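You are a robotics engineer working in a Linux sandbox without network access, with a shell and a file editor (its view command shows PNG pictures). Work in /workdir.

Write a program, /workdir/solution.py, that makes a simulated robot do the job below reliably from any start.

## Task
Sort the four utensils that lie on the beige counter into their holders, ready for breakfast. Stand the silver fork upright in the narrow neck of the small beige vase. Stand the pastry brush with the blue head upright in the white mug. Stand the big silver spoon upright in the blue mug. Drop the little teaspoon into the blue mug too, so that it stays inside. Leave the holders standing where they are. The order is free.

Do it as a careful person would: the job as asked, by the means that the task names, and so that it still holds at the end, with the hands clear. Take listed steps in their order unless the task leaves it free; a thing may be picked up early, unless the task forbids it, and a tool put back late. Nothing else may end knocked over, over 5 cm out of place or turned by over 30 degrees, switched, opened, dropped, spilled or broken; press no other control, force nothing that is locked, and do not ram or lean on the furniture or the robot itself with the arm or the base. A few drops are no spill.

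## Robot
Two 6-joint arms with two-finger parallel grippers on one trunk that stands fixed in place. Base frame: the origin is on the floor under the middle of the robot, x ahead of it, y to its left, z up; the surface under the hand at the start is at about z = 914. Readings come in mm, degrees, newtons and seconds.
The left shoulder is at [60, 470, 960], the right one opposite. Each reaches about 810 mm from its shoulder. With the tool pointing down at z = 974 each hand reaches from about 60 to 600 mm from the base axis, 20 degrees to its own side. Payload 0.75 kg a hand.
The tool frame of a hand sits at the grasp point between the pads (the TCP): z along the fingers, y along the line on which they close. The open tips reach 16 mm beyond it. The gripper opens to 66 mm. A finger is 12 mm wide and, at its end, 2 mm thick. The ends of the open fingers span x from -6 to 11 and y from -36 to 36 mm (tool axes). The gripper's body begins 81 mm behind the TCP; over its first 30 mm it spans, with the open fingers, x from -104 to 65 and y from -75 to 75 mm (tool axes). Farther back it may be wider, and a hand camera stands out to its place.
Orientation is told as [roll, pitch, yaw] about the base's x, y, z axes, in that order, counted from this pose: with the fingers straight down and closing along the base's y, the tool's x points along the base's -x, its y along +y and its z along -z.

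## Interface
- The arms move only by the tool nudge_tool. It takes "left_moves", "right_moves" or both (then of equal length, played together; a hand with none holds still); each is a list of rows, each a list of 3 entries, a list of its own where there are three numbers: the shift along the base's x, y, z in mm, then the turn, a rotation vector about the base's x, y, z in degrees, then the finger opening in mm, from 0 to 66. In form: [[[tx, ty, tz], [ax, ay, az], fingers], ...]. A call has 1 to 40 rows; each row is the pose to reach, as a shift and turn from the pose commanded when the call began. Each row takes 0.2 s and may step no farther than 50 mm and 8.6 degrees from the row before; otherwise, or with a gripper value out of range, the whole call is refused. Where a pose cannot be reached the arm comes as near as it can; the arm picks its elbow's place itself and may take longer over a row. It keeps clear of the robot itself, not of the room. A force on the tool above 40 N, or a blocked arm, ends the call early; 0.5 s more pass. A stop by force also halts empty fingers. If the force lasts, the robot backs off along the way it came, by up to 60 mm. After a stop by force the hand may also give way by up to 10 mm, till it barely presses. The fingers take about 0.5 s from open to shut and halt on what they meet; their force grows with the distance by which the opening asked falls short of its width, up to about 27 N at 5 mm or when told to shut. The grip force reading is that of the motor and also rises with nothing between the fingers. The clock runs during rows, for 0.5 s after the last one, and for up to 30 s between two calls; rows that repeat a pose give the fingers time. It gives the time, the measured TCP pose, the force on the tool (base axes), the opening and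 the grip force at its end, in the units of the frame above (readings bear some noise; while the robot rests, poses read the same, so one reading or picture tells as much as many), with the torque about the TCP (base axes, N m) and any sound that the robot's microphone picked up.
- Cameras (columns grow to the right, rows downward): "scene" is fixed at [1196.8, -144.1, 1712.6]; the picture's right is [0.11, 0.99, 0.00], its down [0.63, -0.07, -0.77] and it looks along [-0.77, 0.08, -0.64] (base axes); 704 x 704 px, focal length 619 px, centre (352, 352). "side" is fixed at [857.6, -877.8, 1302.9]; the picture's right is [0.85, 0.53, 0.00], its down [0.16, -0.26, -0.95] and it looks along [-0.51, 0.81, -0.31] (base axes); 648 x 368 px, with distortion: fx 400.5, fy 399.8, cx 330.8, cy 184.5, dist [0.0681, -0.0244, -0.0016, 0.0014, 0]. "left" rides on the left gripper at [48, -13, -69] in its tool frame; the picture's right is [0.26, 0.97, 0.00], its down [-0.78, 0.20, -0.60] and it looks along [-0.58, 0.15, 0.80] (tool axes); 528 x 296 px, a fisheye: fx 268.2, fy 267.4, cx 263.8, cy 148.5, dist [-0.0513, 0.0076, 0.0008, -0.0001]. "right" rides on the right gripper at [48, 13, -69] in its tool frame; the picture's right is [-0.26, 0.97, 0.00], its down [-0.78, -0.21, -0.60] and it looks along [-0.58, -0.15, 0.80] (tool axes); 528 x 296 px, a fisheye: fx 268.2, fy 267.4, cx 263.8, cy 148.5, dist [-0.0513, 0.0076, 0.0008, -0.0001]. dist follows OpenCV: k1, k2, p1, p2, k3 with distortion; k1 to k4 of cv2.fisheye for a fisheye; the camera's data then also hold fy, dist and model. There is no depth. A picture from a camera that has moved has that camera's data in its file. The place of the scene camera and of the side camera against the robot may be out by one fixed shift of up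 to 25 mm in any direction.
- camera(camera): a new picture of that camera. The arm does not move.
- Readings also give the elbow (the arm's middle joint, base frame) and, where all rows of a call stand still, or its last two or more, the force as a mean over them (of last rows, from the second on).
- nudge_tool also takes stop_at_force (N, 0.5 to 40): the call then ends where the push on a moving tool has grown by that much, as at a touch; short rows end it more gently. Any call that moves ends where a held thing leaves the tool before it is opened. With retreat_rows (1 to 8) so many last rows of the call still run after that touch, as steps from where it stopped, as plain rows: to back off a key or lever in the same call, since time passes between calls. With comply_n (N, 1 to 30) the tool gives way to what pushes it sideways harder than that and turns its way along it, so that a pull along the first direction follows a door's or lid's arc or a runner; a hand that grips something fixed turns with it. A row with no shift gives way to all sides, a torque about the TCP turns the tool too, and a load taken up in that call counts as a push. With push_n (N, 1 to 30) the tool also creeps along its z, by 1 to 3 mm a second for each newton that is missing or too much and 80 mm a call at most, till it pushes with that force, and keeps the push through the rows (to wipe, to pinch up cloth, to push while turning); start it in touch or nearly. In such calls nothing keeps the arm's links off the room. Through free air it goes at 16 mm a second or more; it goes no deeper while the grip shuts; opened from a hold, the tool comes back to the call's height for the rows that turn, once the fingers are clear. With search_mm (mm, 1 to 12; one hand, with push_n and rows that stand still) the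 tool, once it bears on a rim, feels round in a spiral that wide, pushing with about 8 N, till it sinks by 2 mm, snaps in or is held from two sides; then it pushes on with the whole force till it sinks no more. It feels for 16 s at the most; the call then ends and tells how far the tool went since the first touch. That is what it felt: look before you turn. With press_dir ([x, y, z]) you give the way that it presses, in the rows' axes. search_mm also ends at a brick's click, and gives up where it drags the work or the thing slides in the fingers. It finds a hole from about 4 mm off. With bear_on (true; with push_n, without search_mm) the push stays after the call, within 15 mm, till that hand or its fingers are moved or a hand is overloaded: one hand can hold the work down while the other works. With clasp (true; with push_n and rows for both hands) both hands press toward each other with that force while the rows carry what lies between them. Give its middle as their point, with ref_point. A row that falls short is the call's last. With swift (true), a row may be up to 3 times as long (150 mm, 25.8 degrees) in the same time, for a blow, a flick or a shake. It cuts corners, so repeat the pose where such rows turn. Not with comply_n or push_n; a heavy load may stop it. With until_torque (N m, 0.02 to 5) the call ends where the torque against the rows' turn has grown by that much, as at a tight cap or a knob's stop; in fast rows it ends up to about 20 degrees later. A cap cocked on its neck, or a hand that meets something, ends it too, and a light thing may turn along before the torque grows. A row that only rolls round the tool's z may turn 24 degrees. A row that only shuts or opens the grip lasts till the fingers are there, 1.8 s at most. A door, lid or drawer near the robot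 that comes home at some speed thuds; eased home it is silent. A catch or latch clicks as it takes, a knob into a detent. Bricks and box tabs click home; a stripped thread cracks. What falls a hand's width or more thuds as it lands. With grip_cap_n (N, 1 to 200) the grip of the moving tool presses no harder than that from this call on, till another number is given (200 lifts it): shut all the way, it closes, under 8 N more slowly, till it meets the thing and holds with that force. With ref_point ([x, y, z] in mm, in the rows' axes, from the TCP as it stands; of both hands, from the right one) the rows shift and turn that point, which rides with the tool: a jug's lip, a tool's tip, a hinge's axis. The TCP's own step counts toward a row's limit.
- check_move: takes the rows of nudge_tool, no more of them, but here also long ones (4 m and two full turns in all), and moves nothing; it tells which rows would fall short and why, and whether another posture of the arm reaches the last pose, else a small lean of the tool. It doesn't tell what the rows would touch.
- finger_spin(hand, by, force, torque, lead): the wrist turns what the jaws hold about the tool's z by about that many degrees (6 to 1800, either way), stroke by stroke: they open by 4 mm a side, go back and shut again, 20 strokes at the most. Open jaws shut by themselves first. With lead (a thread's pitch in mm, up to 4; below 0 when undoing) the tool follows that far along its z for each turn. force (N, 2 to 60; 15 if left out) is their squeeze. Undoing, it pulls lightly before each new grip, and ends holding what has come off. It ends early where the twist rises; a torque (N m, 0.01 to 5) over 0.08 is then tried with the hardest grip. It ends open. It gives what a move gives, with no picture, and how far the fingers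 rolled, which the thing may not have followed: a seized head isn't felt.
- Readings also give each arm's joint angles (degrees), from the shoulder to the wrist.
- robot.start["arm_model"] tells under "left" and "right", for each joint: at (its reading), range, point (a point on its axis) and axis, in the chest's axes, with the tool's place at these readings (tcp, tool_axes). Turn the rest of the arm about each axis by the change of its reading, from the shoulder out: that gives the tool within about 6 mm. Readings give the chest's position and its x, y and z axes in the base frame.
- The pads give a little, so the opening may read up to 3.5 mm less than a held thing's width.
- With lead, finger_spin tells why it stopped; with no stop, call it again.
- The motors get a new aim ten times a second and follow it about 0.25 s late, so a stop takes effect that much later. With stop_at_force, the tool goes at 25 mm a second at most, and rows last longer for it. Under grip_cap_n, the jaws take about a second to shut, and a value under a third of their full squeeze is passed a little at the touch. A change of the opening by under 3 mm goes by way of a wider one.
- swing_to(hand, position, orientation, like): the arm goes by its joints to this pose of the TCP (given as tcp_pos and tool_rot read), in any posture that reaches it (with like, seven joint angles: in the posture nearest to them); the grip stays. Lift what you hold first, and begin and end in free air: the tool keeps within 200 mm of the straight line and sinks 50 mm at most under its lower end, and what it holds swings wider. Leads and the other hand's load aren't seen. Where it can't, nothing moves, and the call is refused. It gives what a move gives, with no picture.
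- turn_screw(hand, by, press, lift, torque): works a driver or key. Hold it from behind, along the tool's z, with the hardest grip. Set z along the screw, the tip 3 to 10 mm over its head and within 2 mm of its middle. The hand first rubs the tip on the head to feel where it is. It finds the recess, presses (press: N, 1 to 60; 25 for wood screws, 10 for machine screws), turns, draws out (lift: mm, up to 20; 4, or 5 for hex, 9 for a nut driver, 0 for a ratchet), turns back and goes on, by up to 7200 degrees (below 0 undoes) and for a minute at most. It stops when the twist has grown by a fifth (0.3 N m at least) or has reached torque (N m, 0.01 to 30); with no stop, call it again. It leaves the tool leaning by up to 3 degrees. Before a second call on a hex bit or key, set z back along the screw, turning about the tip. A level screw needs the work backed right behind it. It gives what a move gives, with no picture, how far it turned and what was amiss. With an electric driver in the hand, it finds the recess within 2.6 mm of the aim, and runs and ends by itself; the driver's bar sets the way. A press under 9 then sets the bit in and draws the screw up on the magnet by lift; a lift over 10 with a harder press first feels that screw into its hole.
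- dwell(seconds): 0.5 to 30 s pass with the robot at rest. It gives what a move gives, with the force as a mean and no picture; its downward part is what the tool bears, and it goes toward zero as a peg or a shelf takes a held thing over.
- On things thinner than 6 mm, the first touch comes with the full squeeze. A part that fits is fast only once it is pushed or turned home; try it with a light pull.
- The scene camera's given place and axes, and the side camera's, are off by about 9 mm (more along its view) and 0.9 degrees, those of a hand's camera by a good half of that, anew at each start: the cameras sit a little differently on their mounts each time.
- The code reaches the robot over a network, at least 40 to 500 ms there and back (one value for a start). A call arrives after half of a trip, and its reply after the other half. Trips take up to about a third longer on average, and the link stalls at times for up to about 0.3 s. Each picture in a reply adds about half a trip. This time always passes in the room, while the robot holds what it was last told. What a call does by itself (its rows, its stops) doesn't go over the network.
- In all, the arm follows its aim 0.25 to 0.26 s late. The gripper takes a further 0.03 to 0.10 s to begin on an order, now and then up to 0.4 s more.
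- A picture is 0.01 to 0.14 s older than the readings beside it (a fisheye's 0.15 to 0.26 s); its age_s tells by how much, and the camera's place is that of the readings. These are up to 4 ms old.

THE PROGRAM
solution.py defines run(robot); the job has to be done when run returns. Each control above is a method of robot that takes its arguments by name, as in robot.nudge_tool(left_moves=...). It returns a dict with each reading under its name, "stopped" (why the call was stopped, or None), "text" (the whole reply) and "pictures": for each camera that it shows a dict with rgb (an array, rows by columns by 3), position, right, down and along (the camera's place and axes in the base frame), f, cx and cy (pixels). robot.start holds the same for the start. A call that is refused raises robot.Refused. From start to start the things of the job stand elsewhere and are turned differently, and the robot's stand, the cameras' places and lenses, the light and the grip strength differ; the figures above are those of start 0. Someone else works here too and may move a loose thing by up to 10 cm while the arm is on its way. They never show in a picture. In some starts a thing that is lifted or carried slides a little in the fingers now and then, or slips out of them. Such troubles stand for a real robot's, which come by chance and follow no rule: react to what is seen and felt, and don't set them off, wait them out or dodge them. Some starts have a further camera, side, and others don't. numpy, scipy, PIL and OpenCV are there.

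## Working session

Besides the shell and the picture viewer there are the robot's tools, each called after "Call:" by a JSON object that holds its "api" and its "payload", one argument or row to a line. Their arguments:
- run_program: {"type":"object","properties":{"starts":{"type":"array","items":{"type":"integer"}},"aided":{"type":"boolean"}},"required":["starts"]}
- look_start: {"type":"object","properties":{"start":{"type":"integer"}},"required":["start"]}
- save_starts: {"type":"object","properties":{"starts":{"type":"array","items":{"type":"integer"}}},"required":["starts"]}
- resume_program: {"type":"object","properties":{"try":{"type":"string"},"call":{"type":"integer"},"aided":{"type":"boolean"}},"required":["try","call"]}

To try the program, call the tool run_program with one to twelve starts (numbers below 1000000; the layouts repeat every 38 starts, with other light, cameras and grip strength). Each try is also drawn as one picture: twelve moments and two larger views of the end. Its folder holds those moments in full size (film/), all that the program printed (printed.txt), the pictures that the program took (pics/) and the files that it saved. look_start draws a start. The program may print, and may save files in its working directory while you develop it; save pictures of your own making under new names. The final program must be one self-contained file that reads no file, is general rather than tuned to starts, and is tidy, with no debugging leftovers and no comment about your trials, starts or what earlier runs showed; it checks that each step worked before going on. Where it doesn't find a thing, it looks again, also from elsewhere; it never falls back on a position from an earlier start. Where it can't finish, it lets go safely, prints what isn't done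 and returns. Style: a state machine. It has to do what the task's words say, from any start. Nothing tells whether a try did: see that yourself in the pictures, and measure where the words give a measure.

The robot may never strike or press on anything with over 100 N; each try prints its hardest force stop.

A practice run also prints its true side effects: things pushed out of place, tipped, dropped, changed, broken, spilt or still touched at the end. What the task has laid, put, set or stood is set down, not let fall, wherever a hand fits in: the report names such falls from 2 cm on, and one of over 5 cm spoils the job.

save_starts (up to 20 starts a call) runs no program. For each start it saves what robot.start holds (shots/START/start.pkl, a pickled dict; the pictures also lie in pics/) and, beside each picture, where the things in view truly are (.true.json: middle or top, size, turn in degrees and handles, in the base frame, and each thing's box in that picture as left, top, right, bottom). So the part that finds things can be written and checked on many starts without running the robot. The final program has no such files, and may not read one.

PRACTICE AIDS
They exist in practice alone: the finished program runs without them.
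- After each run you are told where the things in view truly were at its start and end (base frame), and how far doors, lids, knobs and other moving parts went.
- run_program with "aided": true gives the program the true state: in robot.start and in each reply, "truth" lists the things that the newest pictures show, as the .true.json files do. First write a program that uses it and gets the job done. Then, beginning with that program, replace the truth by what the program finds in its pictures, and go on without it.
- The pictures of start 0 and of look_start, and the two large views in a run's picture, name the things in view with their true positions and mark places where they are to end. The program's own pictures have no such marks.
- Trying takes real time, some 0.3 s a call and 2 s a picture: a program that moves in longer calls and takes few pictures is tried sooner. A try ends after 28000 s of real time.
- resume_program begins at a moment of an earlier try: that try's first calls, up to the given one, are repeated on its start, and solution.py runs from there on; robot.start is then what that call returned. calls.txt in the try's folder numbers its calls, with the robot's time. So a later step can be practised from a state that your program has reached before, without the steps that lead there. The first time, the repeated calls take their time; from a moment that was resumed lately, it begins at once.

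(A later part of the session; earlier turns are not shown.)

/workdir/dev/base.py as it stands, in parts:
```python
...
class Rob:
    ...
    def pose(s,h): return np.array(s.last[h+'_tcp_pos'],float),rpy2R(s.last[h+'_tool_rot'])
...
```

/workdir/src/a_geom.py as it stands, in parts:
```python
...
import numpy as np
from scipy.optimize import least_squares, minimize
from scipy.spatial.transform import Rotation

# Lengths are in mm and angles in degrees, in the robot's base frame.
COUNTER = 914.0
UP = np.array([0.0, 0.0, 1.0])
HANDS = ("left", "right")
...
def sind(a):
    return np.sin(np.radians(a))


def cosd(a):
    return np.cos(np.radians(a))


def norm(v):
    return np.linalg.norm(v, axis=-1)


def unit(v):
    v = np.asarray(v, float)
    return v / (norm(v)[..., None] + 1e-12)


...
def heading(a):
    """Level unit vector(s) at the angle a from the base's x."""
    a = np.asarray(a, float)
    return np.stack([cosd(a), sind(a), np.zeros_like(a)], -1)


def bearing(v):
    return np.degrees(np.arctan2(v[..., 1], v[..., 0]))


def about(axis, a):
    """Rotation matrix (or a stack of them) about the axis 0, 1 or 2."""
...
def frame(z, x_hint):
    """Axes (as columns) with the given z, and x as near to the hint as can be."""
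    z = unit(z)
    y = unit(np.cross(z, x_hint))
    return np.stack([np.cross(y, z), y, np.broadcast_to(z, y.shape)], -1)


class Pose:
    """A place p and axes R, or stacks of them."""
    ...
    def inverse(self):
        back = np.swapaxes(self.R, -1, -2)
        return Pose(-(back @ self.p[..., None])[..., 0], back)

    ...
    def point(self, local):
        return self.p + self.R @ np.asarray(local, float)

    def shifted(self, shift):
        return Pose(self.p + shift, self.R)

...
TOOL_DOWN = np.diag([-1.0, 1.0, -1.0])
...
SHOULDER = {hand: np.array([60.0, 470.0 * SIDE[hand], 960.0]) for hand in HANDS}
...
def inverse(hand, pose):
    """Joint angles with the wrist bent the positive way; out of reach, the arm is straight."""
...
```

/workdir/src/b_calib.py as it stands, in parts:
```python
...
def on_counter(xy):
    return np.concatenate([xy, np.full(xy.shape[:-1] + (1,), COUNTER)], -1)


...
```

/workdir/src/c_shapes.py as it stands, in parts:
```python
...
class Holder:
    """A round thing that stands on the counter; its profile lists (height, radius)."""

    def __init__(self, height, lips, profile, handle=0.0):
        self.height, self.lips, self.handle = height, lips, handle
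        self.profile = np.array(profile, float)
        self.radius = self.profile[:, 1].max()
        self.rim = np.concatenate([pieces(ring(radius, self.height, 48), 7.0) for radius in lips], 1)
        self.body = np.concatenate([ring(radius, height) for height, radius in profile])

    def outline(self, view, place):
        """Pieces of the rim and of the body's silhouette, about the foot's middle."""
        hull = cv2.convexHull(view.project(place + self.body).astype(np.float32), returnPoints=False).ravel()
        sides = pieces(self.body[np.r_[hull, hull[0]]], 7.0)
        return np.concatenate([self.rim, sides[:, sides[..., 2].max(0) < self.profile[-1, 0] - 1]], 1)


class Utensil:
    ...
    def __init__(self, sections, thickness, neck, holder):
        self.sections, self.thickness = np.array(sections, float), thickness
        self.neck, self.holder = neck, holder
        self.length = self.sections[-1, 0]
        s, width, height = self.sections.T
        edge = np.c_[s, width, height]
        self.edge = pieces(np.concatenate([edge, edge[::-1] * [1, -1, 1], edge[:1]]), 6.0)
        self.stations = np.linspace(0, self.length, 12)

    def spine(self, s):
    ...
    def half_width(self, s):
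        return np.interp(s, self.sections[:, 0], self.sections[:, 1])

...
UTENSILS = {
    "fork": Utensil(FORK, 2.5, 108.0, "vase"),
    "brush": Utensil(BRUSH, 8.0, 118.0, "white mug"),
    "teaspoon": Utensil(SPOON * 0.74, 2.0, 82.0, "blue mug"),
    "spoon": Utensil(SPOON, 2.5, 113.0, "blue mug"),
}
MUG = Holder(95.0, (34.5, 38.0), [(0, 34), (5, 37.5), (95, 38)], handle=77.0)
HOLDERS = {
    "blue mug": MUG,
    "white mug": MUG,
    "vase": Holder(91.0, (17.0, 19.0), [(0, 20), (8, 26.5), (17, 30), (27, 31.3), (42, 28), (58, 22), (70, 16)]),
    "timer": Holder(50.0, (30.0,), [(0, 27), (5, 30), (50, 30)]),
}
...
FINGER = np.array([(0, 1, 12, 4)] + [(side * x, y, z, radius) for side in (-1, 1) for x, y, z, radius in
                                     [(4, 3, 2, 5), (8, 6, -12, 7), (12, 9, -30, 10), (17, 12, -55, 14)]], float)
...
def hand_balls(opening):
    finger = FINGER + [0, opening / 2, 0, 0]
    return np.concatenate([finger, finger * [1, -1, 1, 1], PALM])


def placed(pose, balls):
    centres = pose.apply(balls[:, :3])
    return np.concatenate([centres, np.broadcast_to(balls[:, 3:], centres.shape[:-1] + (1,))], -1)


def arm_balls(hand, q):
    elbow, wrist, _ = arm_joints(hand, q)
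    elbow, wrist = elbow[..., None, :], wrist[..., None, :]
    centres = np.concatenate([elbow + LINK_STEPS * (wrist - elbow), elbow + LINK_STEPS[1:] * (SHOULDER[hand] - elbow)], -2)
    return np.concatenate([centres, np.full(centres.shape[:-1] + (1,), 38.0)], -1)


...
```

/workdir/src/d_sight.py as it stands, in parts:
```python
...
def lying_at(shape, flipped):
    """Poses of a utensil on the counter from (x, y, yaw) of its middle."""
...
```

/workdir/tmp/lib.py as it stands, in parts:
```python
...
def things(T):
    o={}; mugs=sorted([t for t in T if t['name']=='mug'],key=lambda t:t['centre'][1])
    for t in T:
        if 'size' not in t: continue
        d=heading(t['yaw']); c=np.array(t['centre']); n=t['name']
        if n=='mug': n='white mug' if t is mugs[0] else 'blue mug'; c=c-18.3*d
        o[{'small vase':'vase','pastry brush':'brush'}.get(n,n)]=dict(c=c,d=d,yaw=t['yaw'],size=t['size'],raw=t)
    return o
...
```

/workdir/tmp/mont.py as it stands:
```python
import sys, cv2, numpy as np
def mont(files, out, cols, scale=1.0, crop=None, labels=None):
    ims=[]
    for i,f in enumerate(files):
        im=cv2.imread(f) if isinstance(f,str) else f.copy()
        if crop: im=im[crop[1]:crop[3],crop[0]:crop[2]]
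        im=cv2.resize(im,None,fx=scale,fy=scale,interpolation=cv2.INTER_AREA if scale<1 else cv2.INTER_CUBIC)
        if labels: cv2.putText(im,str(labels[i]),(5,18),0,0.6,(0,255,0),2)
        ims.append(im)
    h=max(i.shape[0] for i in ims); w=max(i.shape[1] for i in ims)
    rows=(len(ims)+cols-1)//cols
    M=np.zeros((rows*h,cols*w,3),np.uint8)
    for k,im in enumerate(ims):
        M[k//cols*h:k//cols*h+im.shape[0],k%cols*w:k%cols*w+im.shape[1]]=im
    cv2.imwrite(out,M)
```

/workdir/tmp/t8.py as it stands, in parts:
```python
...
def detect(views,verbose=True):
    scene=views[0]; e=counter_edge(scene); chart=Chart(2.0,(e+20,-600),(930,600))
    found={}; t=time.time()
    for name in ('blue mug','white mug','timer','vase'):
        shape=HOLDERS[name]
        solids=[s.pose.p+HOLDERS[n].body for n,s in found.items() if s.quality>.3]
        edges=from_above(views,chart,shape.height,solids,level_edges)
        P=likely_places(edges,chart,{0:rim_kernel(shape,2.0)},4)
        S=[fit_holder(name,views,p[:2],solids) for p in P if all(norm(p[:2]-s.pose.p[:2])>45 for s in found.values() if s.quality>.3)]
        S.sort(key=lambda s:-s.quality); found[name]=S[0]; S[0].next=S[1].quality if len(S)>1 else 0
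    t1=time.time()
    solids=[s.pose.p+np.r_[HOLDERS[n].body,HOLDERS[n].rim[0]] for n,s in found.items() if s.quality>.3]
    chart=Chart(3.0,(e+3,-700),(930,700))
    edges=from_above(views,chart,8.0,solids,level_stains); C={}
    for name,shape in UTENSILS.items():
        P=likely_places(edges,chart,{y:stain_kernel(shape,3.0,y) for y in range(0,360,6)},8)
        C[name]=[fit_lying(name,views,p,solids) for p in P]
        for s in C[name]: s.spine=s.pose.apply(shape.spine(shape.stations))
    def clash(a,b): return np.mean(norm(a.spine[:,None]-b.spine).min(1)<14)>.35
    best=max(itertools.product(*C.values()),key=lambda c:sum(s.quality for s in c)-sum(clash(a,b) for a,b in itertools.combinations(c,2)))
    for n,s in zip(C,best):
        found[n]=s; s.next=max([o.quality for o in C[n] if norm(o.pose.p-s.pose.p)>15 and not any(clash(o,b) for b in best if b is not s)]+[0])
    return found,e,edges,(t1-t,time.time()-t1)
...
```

```bash
cd /workdir; cat > src/e_plan.py <<'E'


# ------------------------------------------------------------------ planning

LOWEST = np.array([-100.0, -60.0, 26.0, -166.0, 17.0, -166.0])
HIGHEST = np.array([100.0, 66.0, 150.0, 166.0, 118.0, 166.0])
HOME = np.array([0.0, -19.0, 91.0, 0.0, 108.0, 0.0])
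WIDE, AJAR = 66.0, 46.0
FLOOR = 9.0
NEVER = 1e6
CHANCES = np.random.default_rng(0)


@dataclass
class Table:
    """What is known of the things on the counter."""
    edge: float = 0.0
    holders: dict = field(default_factory=dict)
    handles: dict = field(default_factory=dict)
    lying: dict = field(default_factory=dict)
    standing: dict = field(default_factory=dict)

    def solids(self, but=None):
        return [place + np.r_[HOLDERS[name].body, HOLDERS[name].rim[0]]
                for name, place in self.holders.items() if name != but]

    def obstacles(self, but=None, robot=()):
        posts = [(0.0, 0.0, 40.0, 2000.0)] + [(*place[:2], radius, COUNTER + top) for name, place in self.holders.items()
                                              for radius, top in HOLDERS[name].posts]
        balls = [placed(Pose(self.holders[name], about(2, yaw)), HANDLE) for name, yaw in self.handles.items()]
        balls += [placed(pose, UTENSILS[name].balls) for name, pose in {**self.lying, **self.standing}.items() if name != but]
        return Obstacles(np.array(posts), np.concatenate(balls + list(robot) + [[[0.0, 0.0, 0.0, 0.0]]]))


@dataclass
class Obstacles:
    posts: np.ndarray
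    balls: np.ndarray

    def gap(self, balls):
        """The least distance from a set of balls (or a stack of sets) to an obstacle."""
        aside = norm(balls[..., None, :2] - self.posts[:, :2]) - self.posts[:, 2]
        above = balls[..., 2:3] - self.posts[:, 3]
        to_posts = np.hypot(np.maximum(aside, 0), np.maximum(above, 0)) + np.minimum(np.maximum(aside, above), 0)
        to_balls = cdist(balls.reshape(-1, 4)[:, :3], self.balls[:, :3]) - self.balls[:, 3]
        return (np.minimum(to_posts.min(-1), to_balls.min(-1).reshape(balls.shape[:-1])) - balls[..., 3]).min(-1)


def headroom(balls):
    return (balls[..., 2] - balls[..., 3]).min(-1) - COUNTER


def lack(amount, wanted, least):
    """A cost that is 0 down to the wanted amount, 1 at the least and forbidding below it."""
    return np.where(amount < least, NEVER, np.clip((wanted - amount) / (wanted - least), 0, None) ** 2)


def strain(q):
    """The cost of postures near the joints' limits, the full stretch or the wrist's singularity."""
    return lack(np.minimum(q - LOWEST, HIGHEST - q).min(-1), 16.0, 0.0)


def posture_cost(hand, pose, on_tool, obstacles, wanted=25.0, least=6.0):
    """Joint angles for a stack of tool poses, and what they cost in strain and closeness."""
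    q = inverse(hand, pose)
    cost = strain(q)
    usable = cost < NEVER
    if usable.any():
        balls = np.concatenate([placed(pose[usable], on_tool), arm_balls(hand, q[usable])], -2)
        beyond_fingers = balls[:, 2 * len(FINGER):]
        cost[usable] += 3 * lack(obstacles.gap(balls), wanted, least) + lack(headroom(beyond_fingers), 20.0, 5.0)
    return q, cost


def choices(*options):
    return np.array(list(itertools.product(*options)), float).T


def slanted(tilt, roll, facing):
    """A tool's axes in a utensil's: pointing at its face, tilted toward its foot, rolled about its length."""
    return about(0, roll) @ about(1, tilt) @ about(2, facing) @ TOOL_DOWN


def pick_poses(name, lying, options):
    """Tool poses with the fingertips on the counter astride the utensil."""
    station, tilt, roll, facing = options
    R = about(2, bearing(lying.R[:, 0])) @ slanted(tilt, roll, facing)
    spine = lying.point(np.zeros(3)) + UTENSILS[name].spine(station) @ lying.R.T
    height = 16 * -R[..., 2, 2] + 5 * abs(R[..., 2, 0]) + (AJAR / 2 + 2) * abs(R[..., 2, 1])
    return Pose(spine + R[..., 2] * ((COUNTER + height - spine[..., 2]) / R[..., 2, 2])[..., None], R)


def above(hand, pose, height):
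    """The pose raised from the counter and, higher up, drawn a little toward the shoulder."""
    return pose.shifted(height * UP + 0.25 * max(0.0, height - 30) * unit((SHOULDER[hand] - pose.p) * [1, 1, 0]))


def pick_costs(hand, name, lying, options, obstacles):
    poses = pick_poses(name, lying, options)
    cost = np.max([posture_cost(hand, above(hand, poses, height), hand_balls(AJAR), obstacles, 22.0, 4.0)[1]
                   for height in (0.0, 30.0, 80.0)], axis=0)
    return poses, cost + (options[2] / 12) ** 2 + (options[1] / 50) ** 4


def stand_poses(name, place, held, options):
    """Tool poses that stand the utensil, as it is held, on its holder's floor."""
    azimuth, lean = options
    shape = UTENSILS[name]
    foot, neck = held.point(shape.spine(0.0)), held.point(shape.spine(shape.neck))
    line = cosd(lean)[..., None] * UP + sind(lean)[..., None] * heading(azimuth)
    R = frame(line, heading(azimuth)) @ np.swapaxes(frame(neck - foot, UP), -1, -2)
    aside = np.sign(lean) * np.maximum(HOLDERS[shape.holder].lips[0] - 8.0 - 86 * np.tan(np.radians(abs(lean))), 0.0)
    spot = place + aside[..., None] * heading(azimuth) + (FLOOR + 3) * UP
    tool = spot - (R @ foot[..., None])[..., 0]
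    return Pose(tool + np.maximum(COUNTER + HOLDERS[shape.holder].height + 24 - tool[..., 2:], 0) * UP * (name == "teaspoon"), R)


def hover_rise(name):
    return HOLDERS[UTENSILS[name].holder].height - FLOOR + 22.0


def backed_off(pose, distance):
    return pose.shifted(-distance * unit(pose.R[..., 2] * [1, 1, 0.6]))


def stand_options(name, hand, place):
    leans = (0.0,) if UTENSILS[name].holder == "vase" else (-10.0, 10.0, 16.0)
    return choices(bearing(place - SHOULDER[hand]) + np.arange(-90, 91, 10), leans)


def stand_costs(hand, name, place, held, options, obstacles):
    poses = stand_poses(name, place, held, options)
    flat = Pose(poses.p.reshape(-1, 3), poses.R.reshape(-1, 3, 3))
    stages = (flat, flat.shifted(hover_rise(name) / 2 * UP), flat.shifted(hover_rise(name) * UP), backed_off(flat, 50.0))
    cost = np.max([posture_cost(hand, stage, hand_balls(AJAR), obstacles, 20.0, 5.0)[1] for stage in stages], axis=0)
    return poses, cost.reshape(poses.p.shape[:-1]) + (options[1] / 20) ** 4
E
python - <<'E'
s=open('/workdir/src/c_shapes.py').read()
s=s.replace('''    """A round thing that stands on the counter; its profile lists (height, radius)."""

    def __init__(self, height, lips, profile, handle=0.0):
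        self.height, self.lips, self.handle = height, lips, handle''','''    """A round thing that stands on the counter.

    Its rim has the radii `lips`, its profile lists (height, radius), and posts (radius, height) enclose it.
    """

    def __init__(self, height, lips, profile, posts):
        self.height, self.lips, self.posts = height, lips, posts''')
s=s.replace("(95, 38)], handle=77.0)","(95, 38)], [(39, 95)])\nHANDLE = np.array([(46, 0, 80, 9), (62, 0, 75, 9), (70, 0, 58, 9), (66, 0, 40, 9), (50, 0, 24, 9)], float)")
s=s.replace("(58, 22), (70, 16)])","(58, 22), (70, 16)],\n                   [(31, 55), (20, 91)])")
s=s.replace("(5, 30), (50, 30)])","(5, 30), (50, 30)], [(32, 63)])")
s=s.replace('''        self.stations = np.linspace(0, self.length, 12)
''','''        stations = np.linspace(5, self.length - 8, 14)
        self.balls = np.c_[self.spine(stations), np.clip(self.half_width(stations), 5, 16)]
''')
open('/workdir/src/c_shapes.py','w').write(s)
s=open('/workdir/src/a_geom.py').read()
s=s.replace('''from scipy.optimize import least_squares, minimize
''','''from scipy.optimize import least_squares
from scipy.spatial.distance import cdist
''')
s=s.replace('''        return self.p + self.R @ np.asarray(local, float)''','''        return self.p + self.R @ np.asarray(local, float)''')
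open('/workdir/src/a_geom.py','w').write(s)
s=open('/workdir/src/e_plan.py').read()
s=s.replace('''    R = frame(line, heading(azimuth)) @ np.swapaxes(frame(neck - foot, UP), -1, -2)''','''    R = frame(line, heading(azimuth)) @ np.swapaxes(frame(neck - foot, UP), -1, -2)[..., None, :, :]''')
s=s.replace("tool = spot - (R @ foot[..., None])[..., 0]","tool = spot - (R @ foot[..., None, :, None])[..., 0]")
open('/workdir/src/e_plan.py','w').write(s)
E
cd tmp; sed -i 's/shape.spine(shape.stations)/shape.balls[:,:3]/' t8.py; cat >> lib.py <<'E'
def true_table(T):
    O=things(T); t=Table()
    for n,o in O.items():
        if n in HOLDERS:
            t.holders[n]=on_counter(o['c'][:2])
            if 'mug' in n: t.handles[n]=o['yaw']
        else: t.lying[n]=lying_at(UTENSILS[n],False)(np.r_[o['c'][:2],o['yaw']])
    return t
def shot_truth(i): return json.load(open(f'/workdir/shots/{i}/pics/000_scene.true.json'))['things']
E
cat > t11.py <<'E'
from lib import *
for i in range(20):
    t=true_table(shot_truth(i)); out=[]
    for n in ('fork','brush','teaspoon','spoon'):
        sh=UTENSILS[n]; U=t.lying[n]; ob=t.obstacles(n); place=t.holders[sh.holder]; res=[]
        for h in HANDS:
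            opt=choices([sh.neck-8,sh.neck],np.arange(-40,46,10),[-20,-10,0,10,20],[0,180])
            P,c=pick_costs(h,n,U,opt,ob); ok=np.flatnonzero(c<NEVER); best=None
            if len(ok):
                so=stand_options(n,h,place); _,sc=stand_costs(h,n,place,P[ok].inverse()@U,so,ob); tot=c[ok]+sc.min(1); k=tot.argmin()
                if tot[k]<NEVER: best='%s %.1f+%.1f a%d r%d f%d l%d'%(h[0],c[ok][k],sc[k].min(),*opt[1:,ok[k]],so[1,sc[k].argmin()])
            if best: res.append(best)
        if not res:
            for h in HANDS:
                opt=choices([sh.neck-55],np.arange(-40,46,10),[-20,-10,0,10,20],[0,180]); c=pick_costs(h,n,U,opt,ob)[1].min()
                g=choices(np.arange(0,46,10),[0,180]); G=Pose(np.tile(sh.spine(sh.neck),(g.shape[1],1)),slanted(g[0],0*g[0],g[1]))
                sc=stand_costs(h,n,place,G.inverse(),stand_options(n,h,place),ob)[1].min()
                res.append('[%s pick %s stand %s]'%(h[0],'%.1f'%c if c<NEVER else '-','%.1f'%sc if sc<NEVER else '-'))
        out.append(n[:3]+': '+' '.join(res))
    print(i,' | '.join(out),flush=True)
E
time python t11.py
```

```text
0 for: r 0.0+0.0 a0 r0 f0 l0 | bru: r 1.7+0.1 a0 r-10 f180 l10 | tea: l 0.0+0.4 a10 r0 f0 l-10 | spo: l 0.0+0.1 a20 r0 f180 l-10
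1 for: [l pick - stand 0.0] [r pick 0.0 stand -] | bru: r 0.4+0.1 a40 r0 f180 l10 | tea: l 0.0+0.4 a10 r0 f0 l-10 | spo: l 0.5+0.1 a20 r0 f0 l-10
2 for: [l pick - stand 0.0] [r pick 0.0 stand -] | bru: r 0.1+0.1 a30 r0 f180 l-10 | tea: l 0.0+0.4 a10 r0 f0 l-10 | spo: l 0.0+0.1 a20 r0 f180 l-10
3 for: r 0.1+0.1 a0 r0 f0 l0 | bru: r 0.0+0.1 a10 r0 f180 l10 | tea: l 0.0+0.4 a10 r0 f0 l-10 | spo: l 0.0+0.1 a20 r0 f0 l-10
4 for: [l pick - stand 0.1] [r pick 0.0 stand -] | bru: r 0.8+1.5 a-10 r10 f0 l16 | tea: l 0.0+0.4 a10 r0 f0 l-10 | spo: l 0.1+0.4 a-10 r0 f0 l-10
5 for: r 0.0+0.1 a-10 r0 f0 l0 | bru: r 0.3+0.1 a10 r0 f0 l10 | tea: l 0.0+0.4 a10 r0 f0 l-10 | spo: l 1.5+0.1 a20 r-10 f0 l-10
6 for: r 0.0+0.0 a0 r0 f0 l0 | bru: r 0.0+0.1 a0 r0 f0 l-10 | tea: l 0.0+0.4 a10 r0 f0 l-10 | spo: l 2.6+0.1 a20 r-10 f0 l-10
7 for: [l pick - stand 0.0] [r pick 0.0 stand -] | bru: l 1.6+0.1 a40 r0 f180 l-10 | tea: l 0.0+0.4 a10 r0 f0 l-10 | spo: l 0.0+0.4 a-10 r0 f0 l-10
8 for: r 0.0+0.0 a0 r0 f0 l0 | bru: r 0.7+0.1 a0 r10 f0 l-10 | tea: l 0.0+0.4 a10 r0 f0 l-10 | spo: l 3.1+0.2 a-10 r-20 f0 l-10
9 for: [l pick - stand 0.1] [r pick 0.0 stand -] | bru: l 0.4+0.1 a40 r0 f180 l-10 r 0.0+0.1 a20 r0 f0 l-10 | tea: l 0.2+0.8 a0 r0 f0 l16 | spo: l 0.8+0.3 a-10 r-10 f0 l-10
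10 for: r 0.0+0.0 a0 r0 f0 l0 | bru: r 0.2+0.1 a30 r0 f0 l10 | tea: l 0.0+0.4 a10 r0 f0 l-10 | spo: l 0.1+0.2 a0 r0 f0 l-10
11 for: [l pick - stand 0.0] [r pick 0.0 stand -] | bru: r 1.0+1.5 a-10 r10 f0 l16 | tea: l 0.0+0.4 a10 r0 f0 l-10 | spo: l 0.4+0.1 a10 r0 f0 l-10
12 for: r 0.0+0.0 a10 r0 f0 l0 | bru: r 0.0+0.1 a0 r0 f0 l-10 | tea: l 0.0+0.4 a10 r0 f0 l-10 | spo: l 0.0+0.4 a-10 r0 f0 l-10
13 for: r 0.0+0.1 a-10 r0 f0 l0 | bru: r 0.0+0.1 a20 r0 f180 l-10 | tea: l 0.0+0.4 a10 r0 f0 l-10 | spo: l 0.0+0.1 a10 r0 f180 l10
14 for: r 0.0+0.1 a0 r0 f0 l0 | bru: r 2.8+0.1 a30 r10 f0 l-10 | tea: l 0.0+0.4 a10 r0 f0 l-10 | spo: l 0.7+0.1 a10 r10 f0 l-10
15 for: r 0.0+0.0 a10 r0 f0 l0 | bru: r 0.0+0.2 a0 r0 f0 l-10 | tea: l 0.0+0.4 a10 r0 f0 l-10 | spo: l 0.0+0.1 a10 r0 f180 l10
16 for: r 0.0+0.0 a20 r0 f180 l0 | bru: r 0.0+0.1 a0 r0 f0 l-10 | tea: l 0.0+0.4 a10 r0 f0 l-10 | spo: l 1.2+0.1 a0 r10 f0 l-10
17 for: r 0.0+0.5 a-10 r0 f0 l0 | bru: l 2.3+0.1 a40 r10 f180 l-10 r 0.4+0.1 a40 r0 f180 l-10 | tea: l 0.0+0.4 a10 r0 f0 l-10 | spo: l 0.0+0.1 a10 r0 f180 l10
18 for: r 0.0+0.0 a0 r0 f0 l0 | bru: r 0.1+0.1 a30 r0 f180 l-10 | tea: l 0.0+0.4 a10 r0 f0 l-10 | spo: l 0.0+0.1 a10 r0 f180 l10
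19 for: r 0.0+0.0 a0 r0 f0 l0 | bru: r 0.2+0.1 a30 r0 f0 l10 | tea: l 0.0+0.4 a10 r0 f0 l-10 | spo: l 0.1+0.1 a10 r0 f0 l-10
real	1m30.949s
user	1m8.657s
sys	0m22.093s
```

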